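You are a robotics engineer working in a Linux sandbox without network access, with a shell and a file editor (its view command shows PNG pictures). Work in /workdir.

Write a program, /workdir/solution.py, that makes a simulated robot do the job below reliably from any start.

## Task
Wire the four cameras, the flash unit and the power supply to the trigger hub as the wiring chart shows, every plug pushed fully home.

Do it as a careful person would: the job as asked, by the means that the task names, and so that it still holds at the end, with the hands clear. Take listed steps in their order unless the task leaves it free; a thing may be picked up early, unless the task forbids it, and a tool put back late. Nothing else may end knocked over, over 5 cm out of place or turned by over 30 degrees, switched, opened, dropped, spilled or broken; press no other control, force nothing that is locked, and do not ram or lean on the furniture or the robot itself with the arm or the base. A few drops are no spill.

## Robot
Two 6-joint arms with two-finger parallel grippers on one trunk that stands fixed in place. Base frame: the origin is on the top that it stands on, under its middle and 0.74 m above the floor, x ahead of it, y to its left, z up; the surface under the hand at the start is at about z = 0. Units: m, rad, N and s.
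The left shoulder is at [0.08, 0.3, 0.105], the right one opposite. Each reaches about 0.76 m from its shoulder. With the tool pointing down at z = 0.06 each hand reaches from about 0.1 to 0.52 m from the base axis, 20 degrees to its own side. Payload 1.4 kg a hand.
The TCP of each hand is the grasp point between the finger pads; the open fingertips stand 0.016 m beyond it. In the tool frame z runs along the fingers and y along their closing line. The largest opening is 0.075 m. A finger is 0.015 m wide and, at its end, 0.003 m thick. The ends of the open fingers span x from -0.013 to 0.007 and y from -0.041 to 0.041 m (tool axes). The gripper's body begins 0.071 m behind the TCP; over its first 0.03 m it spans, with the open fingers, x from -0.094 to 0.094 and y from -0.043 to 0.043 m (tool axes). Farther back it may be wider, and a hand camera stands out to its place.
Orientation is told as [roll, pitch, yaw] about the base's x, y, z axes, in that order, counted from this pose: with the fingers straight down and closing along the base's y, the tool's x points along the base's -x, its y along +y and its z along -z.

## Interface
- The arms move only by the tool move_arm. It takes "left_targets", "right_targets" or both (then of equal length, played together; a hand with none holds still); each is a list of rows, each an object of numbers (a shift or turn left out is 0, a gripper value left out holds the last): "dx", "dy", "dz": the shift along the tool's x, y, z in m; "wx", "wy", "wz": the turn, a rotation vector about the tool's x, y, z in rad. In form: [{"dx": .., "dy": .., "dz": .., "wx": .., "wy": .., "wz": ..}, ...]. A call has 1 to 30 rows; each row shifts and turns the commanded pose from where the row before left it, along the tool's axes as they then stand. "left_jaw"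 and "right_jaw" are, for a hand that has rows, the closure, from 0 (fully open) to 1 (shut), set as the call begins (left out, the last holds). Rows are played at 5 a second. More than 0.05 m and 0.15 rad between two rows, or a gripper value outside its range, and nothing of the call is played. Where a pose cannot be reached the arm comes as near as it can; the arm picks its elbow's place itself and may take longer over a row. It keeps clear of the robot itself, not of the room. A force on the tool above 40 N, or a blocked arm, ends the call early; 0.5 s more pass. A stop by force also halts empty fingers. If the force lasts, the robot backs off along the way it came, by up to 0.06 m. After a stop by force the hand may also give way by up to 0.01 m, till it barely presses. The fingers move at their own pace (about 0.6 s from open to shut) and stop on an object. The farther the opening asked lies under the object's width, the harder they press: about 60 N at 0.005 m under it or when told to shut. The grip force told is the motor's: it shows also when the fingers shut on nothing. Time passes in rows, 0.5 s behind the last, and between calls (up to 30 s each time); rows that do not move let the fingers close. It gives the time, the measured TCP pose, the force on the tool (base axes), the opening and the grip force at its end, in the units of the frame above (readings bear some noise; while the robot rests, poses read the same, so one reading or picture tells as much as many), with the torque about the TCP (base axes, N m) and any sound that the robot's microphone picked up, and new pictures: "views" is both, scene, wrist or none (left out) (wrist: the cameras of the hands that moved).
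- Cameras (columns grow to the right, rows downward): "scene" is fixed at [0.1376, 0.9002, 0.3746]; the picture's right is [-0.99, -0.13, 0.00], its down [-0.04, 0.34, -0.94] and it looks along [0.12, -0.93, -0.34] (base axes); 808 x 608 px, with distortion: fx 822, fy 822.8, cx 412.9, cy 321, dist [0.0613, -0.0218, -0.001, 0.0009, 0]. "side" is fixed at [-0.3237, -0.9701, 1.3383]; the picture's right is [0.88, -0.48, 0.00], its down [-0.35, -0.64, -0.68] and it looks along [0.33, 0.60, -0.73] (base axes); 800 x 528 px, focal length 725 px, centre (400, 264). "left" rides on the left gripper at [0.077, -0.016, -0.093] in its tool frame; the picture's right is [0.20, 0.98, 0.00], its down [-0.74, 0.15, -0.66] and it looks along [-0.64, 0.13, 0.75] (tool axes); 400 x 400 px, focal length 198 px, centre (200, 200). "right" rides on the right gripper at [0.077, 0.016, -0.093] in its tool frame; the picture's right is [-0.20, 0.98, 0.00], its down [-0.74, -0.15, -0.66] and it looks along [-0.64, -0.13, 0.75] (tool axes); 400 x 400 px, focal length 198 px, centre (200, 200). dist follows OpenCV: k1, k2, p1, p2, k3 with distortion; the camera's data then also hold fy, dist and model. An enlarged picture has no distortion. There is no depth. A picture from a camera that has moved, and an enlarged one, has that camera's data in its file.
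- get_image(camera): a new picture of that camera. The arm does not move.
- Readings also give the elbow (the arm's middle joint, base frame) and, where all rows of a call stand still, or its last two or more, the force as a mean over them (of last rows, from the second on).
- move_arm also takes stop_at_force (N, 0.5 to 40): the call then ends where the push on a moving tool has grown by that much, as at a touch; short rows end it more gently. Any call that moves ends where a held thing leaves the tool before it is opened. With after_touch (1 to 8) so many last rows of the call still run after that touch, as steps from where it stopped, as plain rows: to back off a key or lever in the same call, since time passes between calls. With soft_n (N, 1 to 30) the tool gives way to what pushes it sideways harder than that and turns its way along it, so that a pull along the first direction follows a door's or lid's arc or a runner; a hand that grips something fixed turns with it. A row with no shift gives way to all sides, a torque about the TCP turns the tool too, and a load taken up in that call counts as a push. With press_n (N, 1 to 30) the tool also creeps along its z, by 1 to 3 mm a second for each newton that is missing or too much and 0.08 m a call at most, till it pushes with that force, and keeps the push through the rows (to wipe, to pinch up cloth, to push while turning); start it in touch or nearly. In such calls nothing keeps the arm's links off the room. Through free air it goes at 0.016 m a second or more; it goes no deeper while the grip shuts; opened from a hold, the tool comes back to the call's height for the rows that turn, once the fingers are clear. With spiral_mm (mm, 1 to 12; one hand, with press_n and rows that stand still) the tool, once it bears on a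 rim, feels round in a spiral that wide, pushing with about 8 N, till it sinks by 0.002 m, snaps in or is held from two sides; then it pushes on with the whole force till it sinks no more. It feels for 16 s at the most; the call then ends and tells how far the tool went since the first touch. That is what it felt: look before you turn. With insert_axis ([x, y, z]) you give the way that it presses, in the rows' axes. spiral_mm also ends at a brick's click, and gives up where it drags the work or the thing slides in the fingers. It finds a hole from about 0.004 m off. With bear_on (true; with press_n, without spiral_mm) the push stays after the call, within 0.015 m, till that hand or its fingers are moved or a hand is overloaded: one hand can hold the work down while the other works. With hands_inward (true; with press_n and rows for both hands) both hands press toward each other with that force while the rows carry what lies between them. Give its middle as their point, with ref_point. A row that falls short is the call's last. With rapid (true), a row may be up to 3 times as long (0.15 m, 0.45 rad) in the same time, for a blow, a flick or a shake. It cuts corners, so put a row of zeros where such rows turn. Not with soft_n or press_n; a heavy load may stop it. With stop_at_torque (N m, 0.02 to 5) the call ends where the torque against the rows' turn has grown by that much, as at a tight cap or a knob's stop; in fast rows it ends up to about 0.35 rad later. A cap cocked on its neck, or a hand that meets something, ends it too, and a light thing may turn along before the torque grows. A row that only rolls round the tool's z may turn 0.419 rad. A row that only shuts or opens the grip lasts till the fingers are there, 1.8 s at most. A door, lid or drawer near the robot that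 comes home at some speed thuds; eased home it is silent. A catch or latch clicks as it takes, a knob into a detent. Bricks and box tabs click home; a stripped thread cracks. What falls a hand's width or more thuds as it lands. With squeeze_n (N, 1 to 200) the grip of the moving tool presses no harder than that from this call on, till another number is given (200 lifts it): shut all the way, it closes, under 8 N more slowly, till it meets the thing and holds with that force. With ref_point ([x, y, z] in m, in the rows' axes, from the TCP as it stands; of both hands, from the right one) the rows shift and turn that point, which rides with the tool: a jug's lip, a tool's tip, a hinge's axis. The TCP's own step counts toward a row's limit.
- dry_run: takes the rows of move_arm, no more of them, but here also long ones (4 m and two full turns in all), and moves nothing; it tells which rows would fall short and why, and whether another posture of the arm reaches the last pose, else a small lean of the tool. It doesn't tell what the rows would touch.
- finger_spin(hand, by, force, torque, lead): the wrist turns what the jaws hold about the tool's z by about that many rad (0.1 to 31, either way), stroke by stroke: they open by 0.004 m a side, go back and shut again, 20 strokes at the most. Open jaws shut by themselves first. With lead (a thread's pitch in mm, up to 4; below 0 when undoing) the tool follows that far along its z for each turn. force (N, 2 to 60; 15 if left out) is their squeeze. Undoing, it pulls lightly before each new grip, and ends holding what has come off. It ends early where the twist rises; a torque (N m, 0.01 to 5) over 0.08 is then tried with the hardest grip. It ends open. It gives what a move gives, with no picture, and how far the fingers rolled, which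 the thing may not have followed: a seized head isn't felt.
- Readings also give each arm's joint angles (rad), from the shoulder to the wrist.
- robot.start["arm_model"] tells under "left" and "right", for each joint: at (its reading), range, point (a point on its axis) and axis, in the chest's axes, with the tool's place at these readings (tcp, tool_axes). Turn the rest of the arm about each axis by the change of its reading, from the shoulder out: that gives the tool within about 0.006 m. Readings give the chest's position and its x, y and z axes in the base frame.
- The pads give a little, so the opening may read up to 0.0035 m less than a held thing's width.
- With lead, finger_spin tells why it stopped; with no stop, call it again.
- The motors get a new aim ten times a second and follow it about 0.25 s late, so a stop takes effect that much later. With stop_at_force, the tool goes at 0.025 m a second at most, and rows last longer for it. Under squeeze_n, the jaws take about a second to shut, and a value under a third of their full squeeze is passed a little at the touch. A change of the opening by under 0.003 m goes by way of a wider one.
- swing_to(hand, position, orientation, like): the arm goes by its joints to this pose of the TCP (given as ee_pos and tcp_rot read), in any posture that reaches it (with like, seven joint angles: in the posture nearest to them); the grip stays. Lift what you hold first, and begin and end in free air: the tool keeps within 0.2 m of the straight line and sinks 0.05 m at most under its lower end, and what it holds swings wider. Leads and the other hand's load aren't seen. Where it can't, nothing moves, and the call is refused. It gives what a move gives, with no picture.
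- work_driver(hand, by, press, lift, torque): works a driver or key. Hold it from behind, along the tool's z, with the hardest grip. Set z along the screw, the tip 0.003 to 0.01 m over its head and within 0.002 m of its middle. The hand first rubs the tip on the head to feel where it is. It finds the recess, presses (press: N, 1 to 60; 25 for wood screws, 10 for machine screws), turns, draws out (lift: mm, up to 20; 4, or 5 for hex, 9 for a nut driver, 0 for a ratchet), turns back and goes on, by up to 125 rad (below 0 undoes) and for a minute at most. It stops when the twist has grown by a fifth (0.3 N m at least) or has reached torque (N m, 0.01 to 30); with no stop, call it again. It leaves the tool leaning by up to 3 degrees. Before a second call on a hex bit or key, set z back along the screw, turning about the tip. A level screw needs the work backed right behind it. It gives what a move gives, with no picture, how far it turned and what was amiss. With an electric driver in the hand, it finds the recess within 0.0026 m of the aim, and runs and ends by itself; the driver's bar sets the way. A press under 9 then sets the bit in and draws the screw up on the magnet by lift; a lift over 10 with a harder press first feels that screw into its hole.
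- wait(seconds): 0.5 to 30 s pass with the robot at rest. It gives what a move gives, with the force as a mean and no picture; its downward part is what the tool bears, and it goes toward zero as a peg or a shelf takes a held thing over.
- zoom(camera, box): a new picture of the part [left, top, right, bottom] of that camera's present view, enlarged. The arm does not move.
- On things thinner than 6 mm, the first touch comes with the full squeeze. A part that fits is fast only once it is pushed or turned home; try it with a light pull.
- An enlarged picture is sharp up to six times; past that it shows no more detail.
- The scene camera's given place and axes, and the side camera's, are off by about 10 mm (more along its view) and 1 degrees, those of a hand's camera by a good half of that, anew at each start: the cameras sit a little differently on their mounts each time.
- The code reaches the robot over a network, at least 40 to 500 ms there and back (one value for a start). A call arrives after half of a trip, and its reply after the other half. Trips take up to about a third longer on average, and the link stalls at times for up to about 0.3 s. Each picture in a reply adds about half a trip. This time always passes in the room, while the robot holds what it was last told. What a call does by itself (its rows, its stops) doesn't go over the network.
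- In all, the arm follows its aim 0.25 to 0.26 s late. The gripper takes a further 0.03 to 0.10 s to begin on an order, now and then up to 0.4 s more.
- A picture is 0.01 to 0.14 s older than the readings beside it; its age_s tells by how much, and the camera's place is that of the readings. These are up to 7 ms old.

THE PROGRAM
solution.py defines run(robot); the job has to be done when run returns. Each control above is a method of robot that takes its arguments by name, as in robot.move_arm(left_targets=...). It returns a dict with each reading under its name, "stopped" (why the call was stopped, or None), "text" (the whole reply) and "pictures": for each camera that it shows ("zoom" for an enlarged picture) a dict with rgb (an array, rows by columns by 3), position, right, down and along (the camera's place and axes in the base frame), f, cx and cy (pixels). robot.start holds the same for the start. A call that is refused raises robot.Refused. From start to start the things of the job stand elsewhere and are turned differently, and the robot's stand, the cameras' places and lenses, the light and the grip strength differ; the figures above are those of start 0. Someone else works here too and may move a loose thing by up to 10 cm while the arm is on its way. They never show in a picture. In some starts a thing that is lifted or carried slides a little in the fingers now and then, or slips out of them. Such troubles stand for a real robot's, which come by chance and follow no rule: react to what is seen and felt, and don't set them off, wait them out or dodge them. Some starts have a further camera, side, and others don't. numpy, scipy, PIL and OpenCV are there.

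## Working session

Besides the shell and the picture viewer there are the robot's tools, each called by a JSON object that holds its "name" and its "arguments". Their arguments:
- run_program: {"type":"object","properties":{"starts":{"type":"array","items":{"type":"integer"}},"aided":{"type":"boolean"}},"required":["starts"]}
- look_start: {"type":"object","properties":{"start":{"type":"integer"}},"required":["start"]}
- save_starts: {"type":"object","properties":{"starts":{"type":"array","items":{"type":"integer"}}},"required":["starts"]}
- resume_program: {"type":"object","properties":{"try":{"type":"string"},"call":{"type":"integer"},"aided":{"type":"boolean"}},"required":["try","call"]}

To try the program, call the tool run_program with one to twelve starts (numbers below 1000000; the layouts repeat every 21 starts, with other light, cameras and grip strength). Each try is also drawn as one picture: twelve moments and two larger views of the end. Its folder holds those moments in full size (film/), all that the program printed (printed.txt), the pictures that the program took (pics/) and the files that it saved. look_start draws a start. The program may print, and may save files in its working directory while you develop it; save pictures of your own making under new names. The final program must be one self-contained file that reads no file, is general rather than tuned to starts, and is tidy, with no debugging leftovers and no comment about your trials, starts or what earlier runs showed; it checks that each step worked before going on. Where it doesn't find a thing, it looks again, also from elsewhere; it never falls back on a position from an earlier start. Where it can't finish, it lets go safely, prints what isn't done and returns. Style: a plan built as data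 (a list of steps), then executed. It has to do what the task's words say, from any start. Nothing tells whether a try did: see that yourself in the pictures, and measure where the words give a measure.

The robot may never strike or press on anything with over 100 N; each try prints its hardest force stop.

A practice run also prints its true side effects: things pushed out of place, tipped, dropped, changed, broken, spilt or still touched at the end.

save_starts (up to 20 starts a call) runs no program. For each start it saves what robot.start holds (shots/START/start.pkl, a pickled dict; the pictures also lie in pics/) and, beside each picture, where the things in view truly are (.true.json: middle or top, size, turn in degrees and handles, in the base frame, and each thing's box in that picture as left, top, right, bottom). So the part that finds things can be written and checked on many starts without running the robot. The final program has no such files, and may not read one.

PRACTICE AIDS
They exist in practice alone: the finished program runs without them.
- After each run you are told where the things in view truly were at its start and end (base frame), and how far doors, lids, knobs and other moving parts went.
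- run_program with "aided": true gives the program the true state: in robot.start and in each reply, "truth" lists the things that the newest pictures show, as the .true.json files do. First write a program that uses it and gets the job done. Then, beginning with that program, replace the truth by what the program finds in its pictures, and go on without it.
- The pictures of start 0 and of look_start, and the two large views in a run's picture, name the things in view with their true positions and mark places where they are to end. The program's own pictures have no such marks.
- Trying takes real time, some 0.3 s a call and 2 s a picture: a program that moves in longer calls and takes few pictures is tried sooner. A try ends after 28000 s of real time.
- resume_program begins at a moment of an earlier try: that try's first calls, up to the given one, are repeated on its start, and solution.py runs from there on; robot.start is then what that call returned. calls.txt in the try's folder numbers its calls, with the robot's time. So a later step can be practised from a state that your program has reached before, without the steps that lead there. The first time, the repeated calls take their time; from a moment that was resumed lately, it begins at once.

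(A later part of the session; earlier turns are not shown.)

```bash
cd /workdir && cat src/f_plug.py
```

```text
# ---------------------------------------------------------------- a plug seen from close by

def plug_parts(kind):
    """Points whose hulls are a plug's body, strain relief, tip and the start of its cable."""
    def rings(*rings):
        turns = np.linspace(0, 2 * np.pi, 16, endpoint=False)
        return np.array([(x, r * np.cos(a), r * np.sin(a)) for x, r in rings for a in turns])

    rounding, signs = kind.rounding, np.array(list(itertools.product((-1, 1), repeat=3)))
    ball = rounding * unit(np.array(list(itertools.product((-1.0, 0.0, 1.0), repeat=3))))
    corners = signs * (np.array([BODY, kind.width, kind.height]) / 2 - rounding) - BODY / 2 * AHEAD
    tail = -BODY - RELIEF
    if kind is DATA:
        tip = signs * (kind.tip / 2, 6 * MM, 2.25 * MM) + kind.tip / 2 * AHEAD
    else:
        radius = (kind.hole[0] - 0.8 * MM) / 2
        tip = rings((0, radius), (kind.tip - radius, radius), (kind.tip, radius / 2))
    return ((corners[:, None] + ball).reshape(-1, 3), rings((-BODY, 3.7 * MM), (tail, 2.6 * MM)), tip,
            rings((tail, 2.5 * MM), (tail - 0.02, 6 * MM)))


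def plug_outline(view, kind, pose):
    """Points on the outline of a plug's body and relief, with the outward normals in the picture."""
    hulls = []
    for part in plug_parts(kind):
        pixels = view.project(apply(pose, part))
        order = cv2.convexHull(pixels.astype(np.float32), returnPoints=False)[:, 0]
        edges = np.roll(pixels[order], -1, axis=0) - pixels[order]
        hulls.append((part[order], pixels[order], edges, unit(edges)[:, ::-1] * (1, -1)))
    points, normals = [], []
    for (corners, _, edges, outward), covers, count in ((hulls[0], (1, 3), 120), (hulls[1], (0, 3), 40)):
        ends = np.r_[0, np.cumsum(np.linalg.norm(edges, axis=1))]
        where = np.interp((np.arange(count) + 0.5) / count * ends[-1], ends, np.arange(len(ends)))
        edge = where.astype(int)
        on_edge = corners[edge] + (where - edge)[:, None] * (np.roll(corners, -1, axis=0) - corners)[edge]
        pixels = view.project(apply(pose, on_edge))
        shown = np.all([np.sum((pixels[:, None] - hulls[k][1]) * hulls[k][3], axis=2).max(axis=1) > 1
                        for k in covers], axis=0)
        points.append(on_edge[shown])
        normals.append(outward[edge][shown])
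    return np.concatenate(points), np.concatenate(normals)


def fit_plug(views, kind, guess, spread, reach=2.0):
    """Move a plug's outline onto the edges in the views. Gives its pose and how well that fits.

    spread tells how far the guess may be off, along and about the plug's own axes;
    edges draw the outline from about reach mm away.
    """
    images = [cv2.GaussianBlur(np.log(view.rgb.astype(np.float32) + 15), (0, 0), 1.0) for view in views]
    change, offsets = np.zeros(6), np.linspace(-2.5, 2.5, 41)
    for width in np.r_[np.geomspace(reach, 0.25, 14), 0.25, 0.25]:
        pose, rows, targets, weights, fits = guess @ nudge(change), [], [], [], []
        for view, image in zip(views, images):
            points, normals = plug_outline(view, kind, pose)
            pixels = view.project(apply(pose, points))
            scale = view.focal * MM / np.linalg.norm(pose[:3, 3] - view.eye)
            lines = (pixels[:, None] + normals[:, None] * (offsets * width * scale)[:, None]).astype(np.float32)
            free = cv2.remap(view.free, lines, None, cv2.INTER_LINEAR) > 0.99
            profile = cv2.remap(image, lines, None, cv2.INTER_LINEAR, borderMode=cv2.BORDER_REPLICATE)
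            slope = np.linalg.norm(np.gradient(profile, offsets * width, axis=1), axis=2)
            edge = free * slope ** 2 / (slope ** 2 + 0.6 ** 2)
            pull = edge ** 2 * np.exp(-offsets ** 2 / 2)
            moves = [view.project(apply(guess @ nudge(change + 1e-5 * axis), points)) - pixels
                     for axis in np.eye(6)]
            rows.append(np.sum(np.array(moves) * normals, axis=2).T / 1e-5 / scale)
            targets.append(pull @ offsets * width / (pull.sum(axis=1) + 1e-9))
            weights.append(free[:, 20] * pull.max(axis=1) / (pull.max(axis=1) + 0.1) / (0.5 + width) ** 2)
            fits.append(edge[free[:, 20], 16:25].max(axis=1))
        rows, targets, weights, fits = map(np.concatenate, (rows, targets, weights, fits))
        prior = 1 / np.square(spread)
        change = change + np.linalg.solve(rows.T * weights @ rows + np.diag(prior),
                                          rows.T @ (weights * targets) - prior * change)
    return guess @ nudge(change), float(fits.mean()) if len(fits) > 10 else 0.0


def find_plug(view, plug):
    """The pose of a loose plug in a close view of where it should be, or None."""
    kind, middle = plug.kind, plug.middle[:2]
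    found = TableMap([view], middle - 0.055, middle + 0.055, 0.8 * MM, 0.007).plugs(kind, 0.3)
    guesses = [other.pose for other in found if np.linalg.norm(other.middle - plug.middle) < 0.025][:2]
    rolls = [(np.eye(4), 1.0)] + [(frame(0.003 * UP, turn(np.pi / 2 * AHEAD)), 0.8)] * (kind is DATA)
    colour = sum(lead_colours(view.rgb.astype(np.float32), view.free > 0.5).values())
    inside = np.array(list(itertools.product(np.linspace(-0.9, -0.1, 9), *[np.linspace(-0.3, 0.3, 5)] * 2)))
    best, most = None, 0
    scores = []  #DBG
    for guess, (roll, trust) in itertools.product(guesses + [level(plug.pose)], rolls):
        pose, fit = fit_plug([view], kind, guess @ roll, (0.003, 0.003, 0.002, 0.2, 0.08, 0.1), 3.0)
        pixels = view.project(apply(pose, inside * (BODY, kind.width, kind.height)))
        score = trust * fit * np.mean(ndimage.map_coordinates(colour, pixels.T[::-1], order=1) > 0.3) ** 3
        scores.append(round(float(score), 2))  #DBG
        off = np.linalg.norm(apply(pose, -BODY / 2 * AHEAD) - plug.middle)
        if score > 0.2 and off < 0.025 and score / (1 + (off / 0.015) ** 2) > most:
            best, most = pose, score / (1 + (off / 0.015) ** 2)
    say('   hover', *([] if best is None else [show(inverse(plug.pose) @ best), 'z', round(best[2, 3] * 1000, 1)]), scores); keep('lost' if best is None else 'hover', view, kind, plug.pose if best is None else best)  #DBG
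    return best


def cable_evidence(view, plug, kind, points):
    """From -0.5 to 0.5, how much a close view of a plug shows a cable of this kind at a grid of points."""
    evidence = (lead_colours(view.rgb.astype(np.float32), view.free > 0.5)[kind] - 0.5) * view.free
    for part in plug_parts(plug.kind):
        cv2.fillConvexPoly(evidence, cv2.convexHull(view.project(apply(plug.pose, part)).astype(np.int32)), 0)
    return ndimage.map_coordinates(evidence, view.project(points).T[::-1], order=1).T


def cable_on_nose(view, plug):
    """Whether a cable runs across the front of a plug, so that it would be lifted with it."""
    aside = np.outer((1, -1), plug.kind.width / 2 + np.linspace(0.004, 0.012, 5)).ravel()
    along = np.arange(-0.024, plug.kind.tip + 0.003, 0.001)
    points = apply(level(plug.pose), grid(0.003 * UP, np.outer(aside, LEFT), np.outer(along, AHEAD)))
    clear_of_row = points[..., 0] < -0.018
    return any((cable_evidence(view, plug, kind, points) * clear_of_row).max(axis=1).min() > 0.3 for kind in KINDS)


def cable_as_seen(view, plug, kind, course):
    """The part of a cable's course near a plug, shifted to where a close view of the plug shows it."""
    near = course[np.linalg.norm(course[:, :2] - plug.middle[:2], axis=1) < 0.075]
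    steps = np.linspace(-0.02, 0.02, 21)
    shifts = grid(0, np.outer(steps, AHEAD), np.outer(steps, LEFT)).reshape(-1, 3)
    scores = cable_evidence(view, plug, kind, near + shifts[:, None]).sum(axis=1)
    best = np.argmax(scores - np.linalg.norm(shifts, axis=1) / 0.008)
    return near + shifts[best] if scores[best] > -0.5 else near[:0]
```

```bash
cd /workdir && cat src/b_hand.py && cat src/a_geometry.py
```

```text
# ---------------------------------------------------------------- moving a hand

ROW_KEYS = ("dx", "dy", "dz", "wx", "wy", "wz")
FULL_OPENING = 0.075
JOINT_STIFFNESS = np.array([80.0, 80.0, 80.0, 10.0, 10.0, 10.0])  # N m / rad
SHIVERS = np.array(list(itertools.product((1, -1), repeat=6))) * (0.013, 0.027, 0.025, 0.025, 0.023, 0.014)
FADING = np.linspace(1, 0.25, 12)
FOLDED = np.array([0, 0, 0.025, 0, 0, 0])  # brings the hand nearer to its shoulder
SNAG = 6.5 * MM  # more than a free arm misses its aim by


class Hand:
    """One arm, commanded in true poses."""

    def __init__(self, robot, name):
        self.robot, self.name = robot, name
        self.side = 1 if name == "left" else -1
        self.chain = Chain(robot.start, name)
        self.read(robot.start)
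        self.aim = self.angles
        self.last_high = self.angles  # the last posture well above the table
        self.snapped = False

    def read(self, reply):
        reading = tool_pose(reply[self.name + "_ee_pos"], reply[self.name + "_tcp_rot"])
        rough = np.array(reply[self.name + "_joint angles"])[self.chain.moving]
        self.angles = self.chain.solve(reading, rough)
        self.force = np.array(reply[self.name + "_wrist_force"])
        self.opening = reply[self.name + "_grip_width"]

    @property
    def pose(self):
        return self.chain.true_pose(self.angles)

    def angles_at(self, goal):
        return self.chain.true_angles(goal, self.angles)

    def route(self, goals, step=0.035, angles=None):
        """Joint angles along straight lines through the goals, or None if they are out of reach."""
        angles = self.aim if angles is None else angles
        here, way = self.chain.true_pose(angles), []
        least = min(0.03, self.chain.margin(angles) - 0.005)
        for goal in goals:
            change = difference(goal, here)
            count = int(max(np.linalg.norm(change[:3]) / step, np.linalg.norm(change[3:]) / 0.12)) + 1
            for part in np.arange(1, count + 1) / count:
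                pose = frame(here[:3, 3] + part * change[:3], turn(part * change[3:]) @ here[:3, :3])
                angles = self.chain.true_angles(pose, angles)
                missed = np.abs(difference(pose, self.chain.true_pose(angles))).max() > 3e-4
                if missed or self.chain.margin(angles) < least:
                    return None
                way.append(angles)
            here = goal
        return way

    def rows(self, way):
        poses = self.chain.forward(np.array([self.aim, *way]))[0]
        steps = [inverse(a) @ b for a, b in zip(poses, poses[1:])]
        return [dict(zip(ROW_KEYS, map(float, [*step[:3, 3], *turn_vector(step)]))) for step in steps]

    def can_reach(self, goals):
        """Whether the hand can go through the goals with a little room left to the robot's body."""
        way = self.route(goals, step=0.06)
        if way is None:
            return False
        way = np.array(way[::-(len(way) // 30 + 1)][::-1]) + FOLDED
        reply = self.robot.dry_run(**{self.name + "_targets": self.rows(way)})
        return "fall short" not in reply["text"]

    def play(self, way, opening=None):
        """Send joint angles as rows."""
        options = {} if opening is None else {self.name + "_jaw": 1 - opening / FULL_OPENING}
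        for first in range(0, len(way), 30):
            part = way[first:first + 30]
            try:
                reply = self.robot.move_arm(**{self.name + "_targets": self.rows(part)}, **options)
            except self.robot.Refused as refusal:
                raise Trouble(f"the {self.name} arm refused a move: {refusal}") from refusal
            self.read(reply)
            self.snapped |= "snap" in reply["text"]
            self.aim = part[-1]
            if reply["stopped"] or "out of reach" in reply["text"]:
                self.aim = self.angles
                raise Trouble(f"the {self.name} arm stopped: {reply['stopped'] or 'out of reach'}")
            high = np.array(part)[self.chain.forward(np.array(part))[0][:, 2, 3] > 0.095]
            self.last_high = high[-1] if len(high) else self.last_high

    def plan(self, goals, step=0.035):
        way = self.route(goals, step)
        if way is None:
            raise Trouble(f"a pose is out of the {self.name} arm's reach")
        return way

    def move(self, *goals, step=0.035, opening=None):
        self.play(self.plan(goals, step), opening)

    def shiver(self, way, point=np.zeros(3), fading=FADING):
        """The way with a shiver of the joints, which frees them from friction and fades at its end.

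        The joints swing so that a given point of the tool stays nearly still.
        """
        moves = SHIVERS @ self.chain.torques(way[-1], np.eye(3), point).T
        swing = SHIVERS[np.linalg.norm(moves, axis=1).argmin()]
        centres = list(way[:-1]) + [way[-1]] * len(fading)
        sizes = np.r_[np.full(len(way) - 1, fading[0]), fading]
        return [centre + swing * size * (-1) ** i for i, (centre, size) in enumerate(zip(centres, sizes))] + way[-1:]

    def glide(self, *goals, step=0.035, opening=None):
        """Move through the goals, and end at the last one without friction holding the arm back."""
        way = self.plan(goals, step)
        self.play(way + self.shiver(way[-1:]), opening)

    def settle(self, *goals, step=0.035, opening=None, laden=False):
        """Glide through free air, and make up in later moves for what the arm misses its aim by.

        A laden arm that misses it by much is held back by the lead.
        """
        for _ in range(3):
            self.glide(*goals, step=step, opening=opening)
            off = np.linalg.norm(self.chain.true_pose(self.aim)[:3, 3] - self.pose[:3, 3])
            if off > 0.003: say('      lag', round(off * 1000, 1), laden, self.force)  #DBG
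            if laden and off > SNAG:
                raise Trouble("the lead is caught")
            self.aim = self.aim + np.clip(off / 0.003, 0.35, 0.9) * (self.angles - self.aim)
            if off < SNAG:
                break
            goals = goals[-1:]

    def ramp(self, aim, hold=2):
        count = int(np.abs(aim - self.aim).max() / 0.05) + 1
        self.play(list(np.linspace(self.aim, aim, count + 1)[1:]) + [aim] * hold)

    def grip(self, opening):
        self.play([self.aim] * 7, opening)

    def lean(self, force, point):
        """The change of aim with which the soft joints put a force on a point of the tool."""
        force = self.chain.base[:3, :3].T @ force
        return self.chain.torques(self.angles + self.chain.errors[:6], force, point) / JOINT_STIFFNESS

    def view(self, box=None):
        """A picture of the hand's camera, or an enlarged part of it."""
        if box is None:
            picture = self.robot.get_image(camera=self.name)["pictures"][self.name]
        else:
            picture = self.robot.zoom(camera=self.name, box=[int(v) for v in box])["pictures"]["zoom"]
        return View(picture, self.chain, self.angles)

    def close_up(self, point, half):
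        """An enlarged picture of a point's surroundings."""
        lens = self.robot.start["pictures"][self.name]
        local = apply(inverse(self.pose @ self.chain.mount), point)
        middle = np.round(local[:2] / local[2] * lens["f"] + (lens["cx"], lens["cy"]))
        middle = np.clip(middle, half, len(lens["rgb"]) - half)
        return self.view([*(middle - half), *(middle + half)])


"""Wire the cameras, the flash unit and the power supply to the trigger hub.

The hands' cameras are first calibrated against what they see. From then on all poses are given
in the row's frame: x into the devices' front faces, y to the left from the hub's middle, z up
from the table.
"""
import contextlib
import itertools
from dataclasses import dataclass

import cv2
import numpy as np
from numpy.lib.stride_tricks import sliding_window_view
from scipy import ndimage
from scipy.optimize import linear_sum_assignment
from scipy.spatial.transform import Rotation

MM = 0.001
AHEAD, LEFT, UP = np.eye(3)
FINGERS_DOWN = np.diag([-1.0, 1.0, -1.0])


class Trouble(Exception):
    """A step did not go as planned."""


# ---------------------------------------------------------------- geometry

def turn(vector):
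    return cv2.Rodrigues(np.asarray(vector, float).reshape(3, 1))[0]


def turn_vector(matrix):
    return Rotation.from_matrix(matrix[:3, :3]).as_rotvec()


def frame(position=(0, 0, 0), rotation=np.eye(3)):
    pose = np.eye(4)
    pose[:3, :3], pose[:3, 3] = rotation, position
    return pose


def nudge(step):
    """The frame of a shift and a rotation vector, given as six numbers."""
    return frame(step[:3], turn(step[3:]))


def inverse(pose):
    return frame(-pose[:3, :3].T @ pose[:3, 3], pose[:3, :3].T)


def apply(pose, points):
    return np.asarray(points) @ pose[:3, :3].T + pose[:3, 3]


def shifted(pose, shift):
    return frame(pose[:3, 3] + shift, pose[:3, :3])


def difference(goal, pose):
    """Shift and rotation vector that take pose to goal."""
    return np.r_[goal[:3, 3] - pose[:3, 3], turn_vector(goal[:3, :3] @ pose[:3, :3].T)]


def tool_pose(position, roll_pitch_yaw):
    return frame(position, Rotation.from_euler("xyz", roll_pitch_yaw).as_matrix() @ FINGERS_DOWN)


def picture_pose(picture):
    axes = np.array([picture["right"], picture["down"], picture["along"]]).T
    return frame(picture["position"], Rotation.from_matrix(axes).as_matrix())


def unit(vectors):
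    return vectors / np.maximum(np.linalg.norm(vectors, axis=-1, keepdims=True), 1e-12)


def wrap(angle):
    return (angle + np.pi) % (2 * np.pi) - np.pi


def heading(pose):
    return np.arctan2(pose[1, 0], pose[0, 0])


def level(pose):
    return frame(pose[:3, 3], turn(heading(pose) * UP))


def grid(origin, down, across):
    """Points origin + d + a, with a row for each d in down and a column for each a in across."""
    return origin + np.asarray(down)[:, None] + np.asarray(across)[None]


def peak(values):
    return np.unravel_index(np.argmax(values), values.shape)


# ---------------------------------------------------------------- an arm's model

SAG = np.array([0.0, 3.3, 0.9, 6.7, 10.9, 7.6]) * 1e-3  # rad a link yields for each N m
HAND_WEIGHT, HAND_CENTRE = 10.0, np.array([0.01, 0.0, -0.12])


class Chain:
    """An arm's joints, and what calibration has found out about them and the hand's camera."""

    def __init__(self, start, name):
        model = start["arm_model"][name]
        chest = frame(start["chest position"], np.array(start["chest axes"]).T)
        self.moving = [i for i, (low, high) in enumerate(model["range"]) if high > low]
        self.home = np.array(model["at"])[self.moving]
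        self.limits = np.array(model["range"])[self.moving]
        self.points = apply(chest, np.array(model["point"])[self.moving])
        self.axes = unit(np.array(model["axis"])[self.moving] @ chest[:3, :3].T)
        self.twists = np.zeros((6, 4, 4))
        self.twists[:, :3, :3] = np.cross(np.eye(3), self.axes[:, None])
        self.twists[:, :3, 3] = np.cross(self.points, self.axes)
        tool_axes = Rotation.from_matrix(np.array(model["tool_axes"]).T).as_matrix()
        self.tool = chest @ frame(model["tcp"], tool_axes)
        self.lens = (inverse(tool_pose(start[name + "_ee_pos"], start[name + "_tcp_rot"]))
                     @ picture_pose(start["pictures"][name]))
        self.world = np.eye(4)
        self.errors = np.zeros(15)  # joint offsets, the camera's shift and turn, the arm's shift

    @property
    def mount(self):
        """The camera's frame in the tool's."""
        return self.lens @ nudge(self.errors[6:12])

    @property
    def base(self):
        return self.world @ frame(self.errors[12:])

    def forward(self, angles):
        """The tool's pose as the robot would read it, and its Jacobian; also for many postures."""
        turned = (angles - self.home)[..., None, None]
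        steps = (np.eye(4) + np.sin(turned) * self.twists
                 + (1 - np.cos(turned)) * (self.twists @ self.twists))
        for joint in range(1, 6):
            steps[..., joint, :, :] = steps[..., joint - 1, :, :] @ steps[..., joint, :, :]
        pose = steps[..., 5, :, :] @ self.tool
        axes = (steps[..., :3, :3] @ self.axes[..., None])[..., 0]
        points = (steps[..., :3, :3] @ self.points[..., None])[..., 0] + steps[..., :3, 3]
        columns = np.concatenate([np.cross(axes, pose[..., None, :3, 3] - points), axes], axis=-1)
        return pose, np.swapaxes(columns, -1, -2)

    def solve(self, goal, angles):
        """Joint angles for a pose as it would be read, starting from the given ones."""
        for _ in range(30):
            pose, jacobian = self.forward(angles)
            error = difference(goal, pose)
            if np.abs(error).max() < 1e-6:
                break
            step = np.linalg.solve(jacobian.T @ jacobian + 1e-6 * np.eye(6), jacobian.T @ error)
            angles = angles + step * min(1.0, 0.3 / np.abs(step).max())
        return angles

    def margin(self, angles):
        """How far the nearest joint is from an end of its range."""
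        return min((angles - self.limits[:, 0]).min(), (self.limits[:, 1] - angles).min())

    def torques(self, angles, force, point):
        """The joint torques of a force that acts at a point of the tool."""
        pose, jacobian = self.forward(angles)
        moment = np.cross(pose[..., :3, :3] @ point, force)
        wrench = np.concatenate(np.broadcast_arrays(force, moment), axis=-1)
        return np.sum(jacobian * wrench[..., None], axis=-2)

    def bend(self, angles):
        """By how much the links stand off the joints' readings."""
        return self.errors[:6] + SAG * self.torques(angles, -HAND_WEIGHT * UP, HAND_CENTRE)

    def true_pose(self, angles):
        return self.base @ self.forward(angles + self.bend(angles))[0]

    def true_angles(self, goal, angles):
        """The joint readings, near the given ones, at which the tool truly stands at goal."""
        links = self.solve(inverse(self.base) @ goal, angles + self.errors[:6])
        return links - self.bend(links - self.bend(links))


class View:
    """A picture of a hand's camera, with the arm's state when it was taken."""

    def __init__(self, picture, chain, angles):
        self.rgb = np.ascontiguousarray(picture["rgb"])
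        self.focal = picture["f"]
        self.centre = np.array([picture["cx"], picture["cy"]]) - 0.5
        self.chain, self.angles = chain, angles
        self.free = np.ones(self.rgb.shape[:2], np.float32)  # 0 where the gripper is in the way
        self.locate()

    def locate(self):
        self.tool = self.chain.true_pose(self.angles)
        self.pose = self.tool @ self.chain.mount
        self.eye = self.pose[:3, 3]

    def pixels(self, local):
        """Where points given in the camera's axes show."""
        return local[..., :2] / np.maximum(local[..., 2:], 1e-3) * self.focal + self.centre

    def project(self, points):
        return self.pixels(apply(inverse(self.pose), points))

    def directions(self, pixels):
        """Unit rays through pixels, in the camera's axes."""
        flat = (np.asarray(pixels, float) - self.centre) / self.focal
        return unit(np.concatenate([flat, np.ones_like(flat[..., :1])], axis=-1))

    def unwarp(self, points):
        """The colours at a grid of points in space, and where they can be seen."""
        pixels = self.project(points).astype(np.float32)
        return (cv2.remap(self.rgb, pixels, None, cv2.INTER_LINEAR).astype(np.float32),
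                cv2.remap(self.free, pixels, None, cv2.INTER_LINEAR) > 0.99)
```

```bash
cd /workdir && cat src/e_table.py && cat u70.py && cat u72.py && cat xdev.py && cat dev.py && cat mk.sh && cat sm.sh
```

```text
# ---------------------------------------------------------------- the leads on the table

ROW_ENDS = (-0.331, 0.336)  # the y between which the devices stand
CABLE_LENGTH = 0.34


@dataclass(eq=False)
class Plug:
    """A loose plug. Its frame lies in the middle of its body's front, with x along the tip."""
    kind: Kind
    pose: np.ndarray
    score: float = 0.0
    seen: bool = True  # whether pose is where it was last seen, rather than a guess
    failed: tuple = ()  # the grasps that did not get hold of it

    @property
    def middle(self):
        return apply(self.pose, -BODY / 2 * AHEAD)

    @property
    def tail(self):
        return apply(self.pose, -(BODY + RELIEF) * AHEAD)


def plug_pose(middle, angle):
    return frame(middle, turn(angle * UP)) @ frame(BODY / 2 * AHEAD)


def ramp_up(values, low, high):
    return np.clip((values - low) / (high - low), 0, 1)


def lead_colours(colours, seen):
    """For each kind, how much each pixel has its lead's colour rather than the table's."""
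    red, green, blue = np.moveaxis(np.log(colours + 8), -1, 0)
    warmth, redness = red - blue, red - green
    wood = seen & (warmth > 0.3) & (warmth < 1.4) & (redness > 0.05) & (redness < 0.5)
    if wood.sum() < 200:
        return {kind: np.zeros_like(red) for kind in KINDS}
    orange = 0.6 * redness + 0.4 * warmth
    clipped = ramp_up(colours[..., 0], 245, 254)  # there is more red than such a pixel tells
    warmth, light = warmth / np.median(warmth[wood]), red - np.median(red[wood])
    return {DATA: ramp_up(warmth, 0.88, 0.5) * ramp_up(light, -0.15, -0.35),
            SYNC: ramp_up(warmth, 0.65, 0.35) * ramp_up(light, -0.35, -0.2),
            POWER: ramp_up(orange - np.median(orange[wood]) + 0.07 * clipped, 0.14, 0.29)}


def behind_devices(points, eye):
    """Whether the devices hide these points of the table from an eye in front of them."""
    part = eye[0] / np.minimum(eye[0] - points[..., 0], -1e-6)
    crossing = eye[1] + part * (points[..., 1] - eye[1])
    low, high = np.minimum(crossing, points[..., 1]), np.maximum(crossing, points[..., 1])
    return (points[..., 0] > -0.001) & (high > ROW_ENDS[0]) & (low < ROW_ENDS[1])


def plug_zones(kind, angle, pitch):
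    """Averaging weights for a plug that points this way: its body, its cable and what is round it."""
    steps = np.arange(-int(0.034 / pitch), int(0.034 / pitch) + 1) * pitch
    y, x = np.meshgrid(steps, steps)
    along = (x * np.cos(angle) + y * np.sin(angle)) / MM
    aside = np.abs(y * np.cos(angle) - x * np.sin(angle)) / MM
    half, tip = kind.width / 2 / MM, kind.tip / MM
    core, flanks, cable, sides, neck, ahead = (zone / zone.sum() for zone in (
        (np.abs(along) < 13) & (aside < 3),
        (np.abs(along) < 13) & (aside > 3) & (aside < half - 0.5),
        (along > -32) & (along < -16) & (aside < 1.8),
        (np.abs(along) < 13) & (aside > half + 2.5) & (aside < half + 6),
        (along > -28) & (along < -18) & (aside > 5.5) & (aside < 9),
        (along > 16 + tip) & (along < 24 + tip) & (aside < 4)))
    return np.array([0.2 * core + 0.8 * flanks, cable, 0.45 * sides + 0.35 * neck + 0.2 * ahead], np.float32)


class TableMap:
    """Where the leads' colours lie on the table, put together from views.

    colour comes from the best view of each place. lying is that part of it on which the
    other views agree, so that it leaves out what hangs in the air.
    """

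    def __init__(self, views, low, high, pitch=1.25 * MM, height=0.005):
        self.low, self.pitch = np.array(low), pitch
        xs, ys = (np.arange(a, b, pitch) for a, b in zip(low, high))
        self.points = grid(height * UP, np.outer(xs, AHEAD), np.outer(ys, LEFT))
        weights, shares = [], []
        for view in views:
            colours, seen = view.unwarp(self.points)
            seen &= ~behind_devices(self.points, view.eye)
            sight = view.eye - self.points
            weights.append(seen * view.focal / 1000 * sight[..., 2] ** 2 / np.sum(sight ** 2, -1) ** 1.5)
            shares.append(lead_colours(colours, seen))
        weights = np.array(weights)
        total, good = np.sum(weights ** 6, axis=0) + 1e-9, weights > 0.3 * weights.max(axis=0)
        self.seen, self.colour, self.lying = total > 1e-5, {}, {}
        for kind in KINDS:
            layers = np.array([share[kind] for share in shares])
            self.colour[kind] = (self.seen * np.sum(weights ** 6 * layers, axis=0) / total).astype(np.float32)
            agreed = np.where(good, ndimage.maximum_filter(layers, (1, 3, 3)), 1).min(axis=0)
            self.lying[kind] = np.minimum(self.colour[kind], agreed).astype(np.float32)

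    def at(self, image, points):
        cells = (points[..., :2] - self.low) / self.pitch
        return ndimage.map_coordinates(image, np.moveaxis(cells, -1, 0), order=1)

    def plugs(self, kind, least=0.4, hints=()):
        """Everything that looks like a plug of this kind, the best first.

        hints are plugs, each with a factor for how much more likely one is to lie just so.
        """
        angles = np.linspace(-np.pi, np.pi, 72, endpoint=False)
        zones = np.array([plug_zones(kind, angle, self.pitch) for angle in angles])
        size = zones.shape[-1]
        filled = ndimage.uniform_filter(self.colour[kind], round(0.006 / self.pitch)) > 0.75

        def means(image, zone):
            windows = sliding_window_view(np.pad(image, size // 2), (size, size))[filled]
            return windows.reshape(-1, size ** 2) @ zones[:, zone].reshape(-1, size ** 2).T

        body = means(0.6 * self.colour[kind] + 0.4 * self.lying[kind], 0)
        around = means(0.3 * self.colour[kind] + 0.7 * self.lying[kind], 2)
        scores = body * (0.7 + 0.3 * means(self.colour[kind], 1) - around)
        scores *= 0.9 + 0.1 * np.cos(angles)  # in doubt, a plug points to the devices
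        points, found = self.points[filled], []
        for plug, factor in hints:
            scores[np.ix_(np.linalg.norm(points - plug.middle, axis=1) < 0.015,
                          np.abs(wrap(angles - heading(plug.pose))) < 0.5)] *= factor
        best = scores.max(axis=1)
        while best.max(initial=0) > least:
            i = best.argmax()
            pose = plug_pose([*points[i, :2], kind.height / 2], angles[scores[i].argmax()])
            found.append(Plug(kind, pose, float(best[i])))
            local = np.abs(apply(inverse(pose), points) + BODY / 2 * AHEAD)
            best[(local[:, 0] < 0.026) & (local[:, 1] < 0.011)] = 0
        return found

    def follow(self, plug, others):
        """Follow a plug's cable. Gives, for each of the other plugs, the cost of reaching it and the way there."""
        step, bends = 0.005, np.array([0, -0.1, 0.1, -0.22, 0.22, -0.38, 0.38])
        cable = ndimage.maximum_filter(cv2.GaussianBlur(self.colour[plug.kind], (0, 0), 0.6), 2)
        cable = np.where(self.seen, np.minimum(cable / 0.7, 1), 0.6)
        trails = (plug.tail[:2] + np.outer([-0.002, 0, 0.002], plug.pose[:2, 1]))[:, None]
        angles, costs = np.full(3, heading(plug.pose) + np.pi), np.zeros(3)
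        arrivals = [(np.inf, None)] * len(others)
        for length in np.arange(step, CABLE_LENGTH + 0.05, step):
            angles = (angles[:, None] + bends).ravel()
            places = np.repeat(trails[:, -1], len(bends), 0) + step * np.c_[np.cos(angles), np.sin(angles)]
            costs = (costs[:, None] + 4 * bends ** 2).ravel() + 1 - self.at(cable, places)
            order = np.argsort(costs)
            cells = np.round(np.c_[places / 0.002, angles / 0.2]).astype(int)[order] @ (1, 1000, 10 ** 6)
            best = order[np.sort(np.unique(cells, return_index=True)[1])[:300]]
            places, angles, costs = places[best], angles[best], costs[best]
            trails = np.concatenate([trails[best // len(bends)], places[:, None]], axis=1)
            for k, other in enumerate(others):
                totals = (costs + np.sum((places - other.tail[:2]) ** 2, axis=1) / 0.005 ** 2
                          + wrap(angles - heading(other.pose)) ** 2 / 0.4 ** 2 + ((length - CABLE_LENGTH) / 0.015) ** 2)
                if totals.min() < arrivals[k][0]:
                    arrivals[k] = totals.min(), trails[totals.argmin()]
        return arrivals


from dev import *
import re,ast
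S={round(s.y*1000):s for s in SOCKETS}
done=set()
for d in sorted(glob.glob('runs/03[345]_start*'),key=lambda d:(int(d.split('start')[1])%21,d)):
    L=open(d+'/dbg.txt').read().split('\n'); lay=int(d.split('start')[1])%21
    l=next(l for l in L if l.startswith('leads')); A=ast.literal_eval(l[6:])
    wires=[];P={}
    for a,b in zip(A[::2],A[1::2]):
        sa,sb=S[a[0]],S[b[0]]; dev,port=(sa,sb) if abs(sa.y)>abs(sb.y) else (sb,sa); wires.append(Wire(str(a[0]),dev,port))
        for e in(a,b): P[S[e[0]]]=Plug(S[e[0]].kind,plug_pose((e[1]/1000,e[2]/1000,0.0055),np.radians(e[3])))
    out=[]
    for i,w in enumerate(wires):
        c=w.course(w.sockets); c=c[c[:,2]<0.034]
        for w2 in wires[i+1:]:
            for s in w2.sockets:
                p=P[s]; g=gap(apply(p.pose,np.outer(np.linspace(-0.028,0,8),AHEAD)),c)
                if g<0.012: out.append(f'[{w.name}>{round(s.y*1000)} at {p.middle[0]*1000:.0f},{p.middle[1]*1000:.0f} h{np.degrees(heading(p.pose)):.0f} gap {g*1000:.0f}]')
    print(lay,d[5:],*out)
from dev import *
out=[]
for run,ref,i in (('036_start133',60,106),('036_start109',33,129),('036_start133',81,81)):
    K=kept(run); seat=K[ref][3]; v,kind=K[i][1],K[i][2]; t=time.time()
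    F=[fit_plug([v],kind,seat@frame(rotation=turn((0,tilt,yaw)))@frame(-o*AHEAD),(0.002,0.001,0.001,0.05,0.1,0.08))+((o,tilt,yaw),) for o in (0.001,0.005) for tilt in (0,-0.25) for yaw in (-0.3,-0.15,0,0.15,0.3)]
    F.sort(key=lambda f:-f[1]); print(run,time.time()-t)
    for f in F[:6]: print('  ',round(f[1],2),show(inverse(seat)@f[0]),f[2])
    out.append(overlay(v,kind,F[0][0]))
mont(out,'v/a.png',3)
import pickle,time,traceback,zlib
_f=open('dbg.txt','w'); _k=open('keep.pkl','wb'); _t0=time.time()
np.set_printoptions(precision=1,suppress=True,linewidth=200)
def say(*a): print(*a,file=_f,flush=True)
def show(P): return f'{P[:3,3]*1000} {np.degrees(turn_vector(P))}'
def _plain(o):
    if isinstance(o,View): return dict(T='View',rgb=o.rgb,focal=o.focal,centre=o.centre,angles=o.angles,tool=o.tool,pose=o.pose,eye=o.eye,free=np.packbits(o.free>0.99),chain=dict(o.chain.__dict__))
    if isinstance(o,Kind): return dict(T='Kind',name=o.name)
    if isinstance(o,Socket): return dict(T='Socket',name=o.name)
    if isinstance(o,Plug): return dict(T='Plug',kind=o.kind.name,pose=o.pose,score=o.score)
    if isinstance(o,TableMap): return None
    if isinstance(o,(list,tuple)): return [_plain(x) for x in o]
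    return o
_n=[0]
def keep(tag,*a):
    pickle.dump((tag,_plain(a)),_k); _k.flush(); say(f'      [{_n[0]} {tag} t={time.time()-_t0:.0f}]') if tag in('table','lost') else None; _n[0]+=1
_run=run
def run(robot):
    say('Refused' , hasattr(robot,'Refused'))
    try: _run(robot)
    except Exception: say(traceback.format_exc())
    say('END',round(time.time()-_t0),'cpu',round(time.process_time()))
import pickle,glob,json,time,sys,copy,os
for _f in sorted(glob.glob('/workdir/src/[a-y]_*.py')): exec(compile(open(_f).read(),_f,'exec'))
np.set_printoptions(precision=2,suppress=True,linewidth=200)
from mont import mont
def load_survey(run):
    log=pickle.load(open(f'runs/{run}/log.pkl','rb')); st=log[0][1]
    ch={h:Chain(st,h) for h in('left','right')}; out={}
    for e in log[1:]:
        h=e[0].lstrip('f') if e[0][0]=='f' else e[0]; o=e[3]; c=ch[h]
        q=c.solve(tool_pose(o[h+'_ee_pos'],o[h+'_tcp_rot']),np.array(o[h+'_joint angles'])[c.moving])
        qc=c.solve(frame(e[1],e[2]),q); q=q-np.array([2.5,0.3,0,0.6,1.7,1.6])*MM*np.clip((qc-q)/0.004,-1,1)
        out.setdefault(e[0],[]).append([View(p,c,q) for p in [o['pictures'][h]]+e[4]])
    return st,ch,out
def truth_plugs(s):
    T={}
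    for f in glob.glob(f'shots/{s%21}/pics/*.true.json'):
        for t in json.load(open(f))['things']:
            if 'plug' in t['name']: T[tuple(t['centre'])]=t
    return list(T.values())
RUNS=['011_start0','011_start3','010_start5','011_start6','011_start9','011_start11']
def old_views(run):
    st,ch,S=load_survey(run); views=[];tips={};close=[]
    for h in ch:
        full=[v[0] for v in S[h]]; z=[v[1] for v in S[h][:6]]
        f=copy.copy(z[0]); f.rgb=np.zeros_like(f.rgb); f.rgb[40:]=S['f'+h][0][1].rgb[:-40]
        full[0].free=(~ndimage.binary_dilation(gripper_silhouette(full),iterations=3)).astype(np.float32)
        for vs in S[h]:
            for v in vs: mask_gripper(v,full[0])
        views+=full+z; close+=z; tips[ch[h]]=fingertip_rays(z+[f])
    return st,ch,S,views,tips,close
def overlay(v,kind,pose,k=1.25,txt=''):
    im=cv2.resize((v.rgb[...,::-1]*(0.75+0.25*v.free[...,None])).astype(np.uint8),None,fx=k,fy=k,interpolation=cv2.INTER_CUBIC)
    if pose is not None:
        P,N=plug_outline(v,kind,pose)
        for p in v.project(apply(pose,P)): cv2.circle(im,tuple(((p+.5)*k*16-8).astype(int)),10,(0,255,0),-1,cv2.LINE_AA,4)
        cv2.circle(im,tuple(((v.project(apply(pose,kind.tip*AHEAD))+.5)*k).astype(int)),2,(255,0,255),-1)
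    im=np.ascontiguousarray(im[::-1,::-1]); cv2.putText(im,txt,(4,14),0,.45,(0,255,255)); return im
def say(*a): print(*a)
def keep(*a): pass
def show(P): return f'{P[:3,3]*1000} {np.degrees(turn_vector(P))}'
def _back(o):
    K={k.name:k for k in KINDS}
    if isinstance(o,list): return [_back(x) for x in o]
    if not isinstance(o,dict): return o
    if o['T']=='View':
        v=View.__new__(View); v.__dict__.update(o); v.free=np.unpackbits(o['free']).reshape(400,400).astype(np.float32); v.chain=Chain.__new__(Chain); v.chain.__dict__.update(o['chain']); return v
    if o['T']=='Kind': return K[o['name']]
    if o['T']=='Socket': return next(s for s in SOCKETS if s.name==o['name'])
    if o['T']=='Plug': return Plug(K[o['kind']],o['pose'],o['score'])
def kept(run):
    f=open(glob.glob(f'runs/{run}*/keep.pkl')[0],'rb'); out=[]
    while 1:
        try: t,a=pickle.load(f); out.append((t,*_back(a)))
        except EOFError: return out
SURV=[0,1,2,4,7,8,12,13,16,18]
def survey_of(s,run='026'):
    _,views,tips=kept(f'{run}_start{s}/')[0] if 0 else kept_exact(f'{run}_start{s}')[0]
    n=len(views)//2; T={}
    for k in(0,1):
        c=views[k*n].chain; T[c]=tips[k]
        for v in views[k*n:(k+1)*n]: v.chain=c
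    return views,T,[v for v in views if v.focal>300]
def kept_exact(run):
    f=open(f'runs/{run}/keep.pkl','rb'); out=[]
    while 1:
        try: t,a=pickle.load(f); out.append((t,*_back(a)))
        except EOFError: return out
kept=kept_exact
def cal_of(s):
    fn=f'v/cal{s}.pkl'; views,T,close=survey_of(s)
    C=Calibration.__new__(Calibration); C.views,C.tips=views,T
    if not os.path.exists(fn): pickle.dump(matched_rays(views),open(fn,'wb'))
    C.pairs,C.rays=pickle.load(open(fn,'rb')); return C,close
def report(s,C):
    views=C.views; n=len(views)//2; out=f'{s:2d} '
    W=views[0].chain.world; R=inverse(W); out+=f'row {R[:3,3]*1000} {np.degrees(turn_vector(R))}'
    pts,rg,miss=C.crossings(); ok=(np.abs(miss)<0.002)&(rg.min(1)>0.05)&(rg.max(1)<0.4)
    for k in(0,1):
        own=ok&((C.pairs//n)==k).all(1); P=pts[own]
        t=P[(abs(P[:,2])<0.012)&(P[:,0]<-0.01)]; f=P[(abs(P[:,0])<0.012)&(P[:,2]>0.015)&(P[:,2]<0.075)&(abs(P[:,1])<0.33)]
        out+=f' | tab {np.median(t[:,2])*1000:.1f} ({len(t)}) face {np.median(f[:,0])*1000:.1f} ({len(f)})'
    # plugs against truth
    tv=[v for v in views if v.focal<300 and abs(heading(v.tool@frame(rotation=FINGERS_DOWN)))>1.1]
    M=TableMap(tv,*TABLE_AREA); A=[];B=[]
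    TP=truth_plugs(s)
    for kind in KINDS:
        for p in M.plugs(kind,0.8):
            m=apply(p.pose,(kind.tip-BODY-RELIEF)/2*AHEAD); w=apply(R,m)
            t=min(TP,key=lambda t:np.linalg.norm(t['centre']-w))
            if np.linalg.norm(t['centre']-w)<0.03: A.append(m[:2]); B.append(t['centre'][:2])
    A,B=np.array(A),np.array(B); a,b=A-A.mean(0),B-B.mean(0); z=(b@(1,1j)*np.conj(a@(1,1j))).sum()/np.sum(a**2)
    res=b@(1,1j)-a@(1,1j)*z/abs(z); org=B.mean(0)@(1,1j)-A.mean(0)@(1,1j)*z/abs(z)
    out+=f' | scale {abs(z):.4f} rms {np.sqrt(np.mean(abs(res)**2))*1000:.1f} org {org.real*1000:.1f} {org.imag*1000:.1f} {np.degrees(np.angle(z)):.2f}'
    print(out)
#!/bin/bash
cd /workdir
if [ "$1" = final ]; then cat src/[a-y]_*.py | grep -v '#DBG$' > solution.py; else cat src/[a-y]_*.py xdev.py $1 > solution.py; fi
python -m py_compile solution.py
#!/bin/bash
# sm.sh RUN [START]
for d in runs/$1_start${2:-*}; do echo "== $d"; grep -E "^order|^PLACE|HOME|TROUBLE|Error|Trouble|END|stopped|RELAY|NOT" $d/dbg.txt | cut -c1-${W:-150} | uniq -c | sed 's/^ *1 //' | awk '/HOME/{printf " -> %s\n",$NF; o=0; next} {if(o)printf "\n"; printf "%s",$0; o=1} END{print ""}'; done
```

```bash
cd /workdir && sed -n 1,60p src/d_row.py && cat ed.py
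```

```text
# ---------------------------------------------------------------- the row of devices

@dataclass(frozen=True)
class Kind:
    """The measures of a kind of plug and its socket."""
    name: str
    width: float
    height: float
    rounding: float
    tip: float
    hole: tuple


BODY, RELIEF = 28 * MM, 9 * MM
DATA = Kind("data", 17 * MM, 11 * MM, 2.5 * MM, 9 * MM, (13.0 * MM, 5.5 * MM))
POWER = Kind("power", 12 * MM, 12 * MM, 3 * MM, 9 * MM, (6.3 * MM,))
SYNC = Kind("sync", 12 * MM, 12 * MM, 3 * MM, 14 * MM, (4.3 * MM,))
KINDS = (DATA, POWER, SYNC)


@dataclass(frozen=True)
class Socket:
    name: str
    kind: Kind
    y: float

    @property
    def place(self):
        return self.y * LEFT + SOCKET_HEIGHT * UP


SOCKET_HEIGHT = 0.050
SUPPLY, FLASH = Socket("the supply's OUT", POWER, 0.3), Socket("the flash's SYNC", SYNC, -0.3)
HUB_POWER, HUB_FLASH = Socket("POWER", POWER, 0.1), Socket("FLASH", SYNC, -0.1)
HUB_PORTS = [Socket(f"CAM {i + 1}", DATA, 0.06 - 0.04 * i) for i in range(4)]
CAMERAS = [Socket(f"camera {i + 1} from the left", DATA, y)
           for i, y in enumerate((0.228, 0.165, -0.165, -0.228))]
SOCKETS = [SUPPLY, FLASH, HUB_POWER, HUB_FLASH, *HUB_PORTS, *CAMERAS]
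HUES = {"red": (0, 14), "yellow": (48, 10), "green": (125, 35), "blue": (220, 30)}  # middle, width
CHART_DEPTH = 0.13


def outline_kernels(kind, pitch):
    """The direction in which it gets brighter round a socket's hole, across and down."""
    steps = np.arange(-int(0.009 / pitch), int(0.009 / pitch) + 1) * pitch
    across, down = np.meshgrid(steps, steps)
    if kind is DATA:
        outside = np.maximum(abs(across) - kind.hole[0] / 2, abs(down) - kind.hole[1] / 2)
    else:
        outside = np.hypot(across, down) - kind.hole[0] / 2
    down, across = np.gradient(np.tanh(outside / (0.35 * MM)))
    across *= 2 if kind is DATA else 1
    total = np.hypot(across, down).sum()
    return (across / total).astype(np.float32), (down / total).astype(np.float32)


def socket_likeness(view, points, kind, pitch):
    """How like a socket each of a grid of points looks, and how much of its outline shows."""
    colours, seen = view.unwarp(points)
    seen = ndimage.binary_erosion(seen, iterations=3, border_value=1)
def sub(fn,a,b,c=1):
    fn='/workdir/src/'+fn+'.py' if '.' not in fn else fn
    s=open(fn).read(); assert s.count(a)>=1,(fn,a); assert c!=1 or s.count(a)==1,('many',fn,a); open(fn,'w').write(s.replace(a,b))
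```

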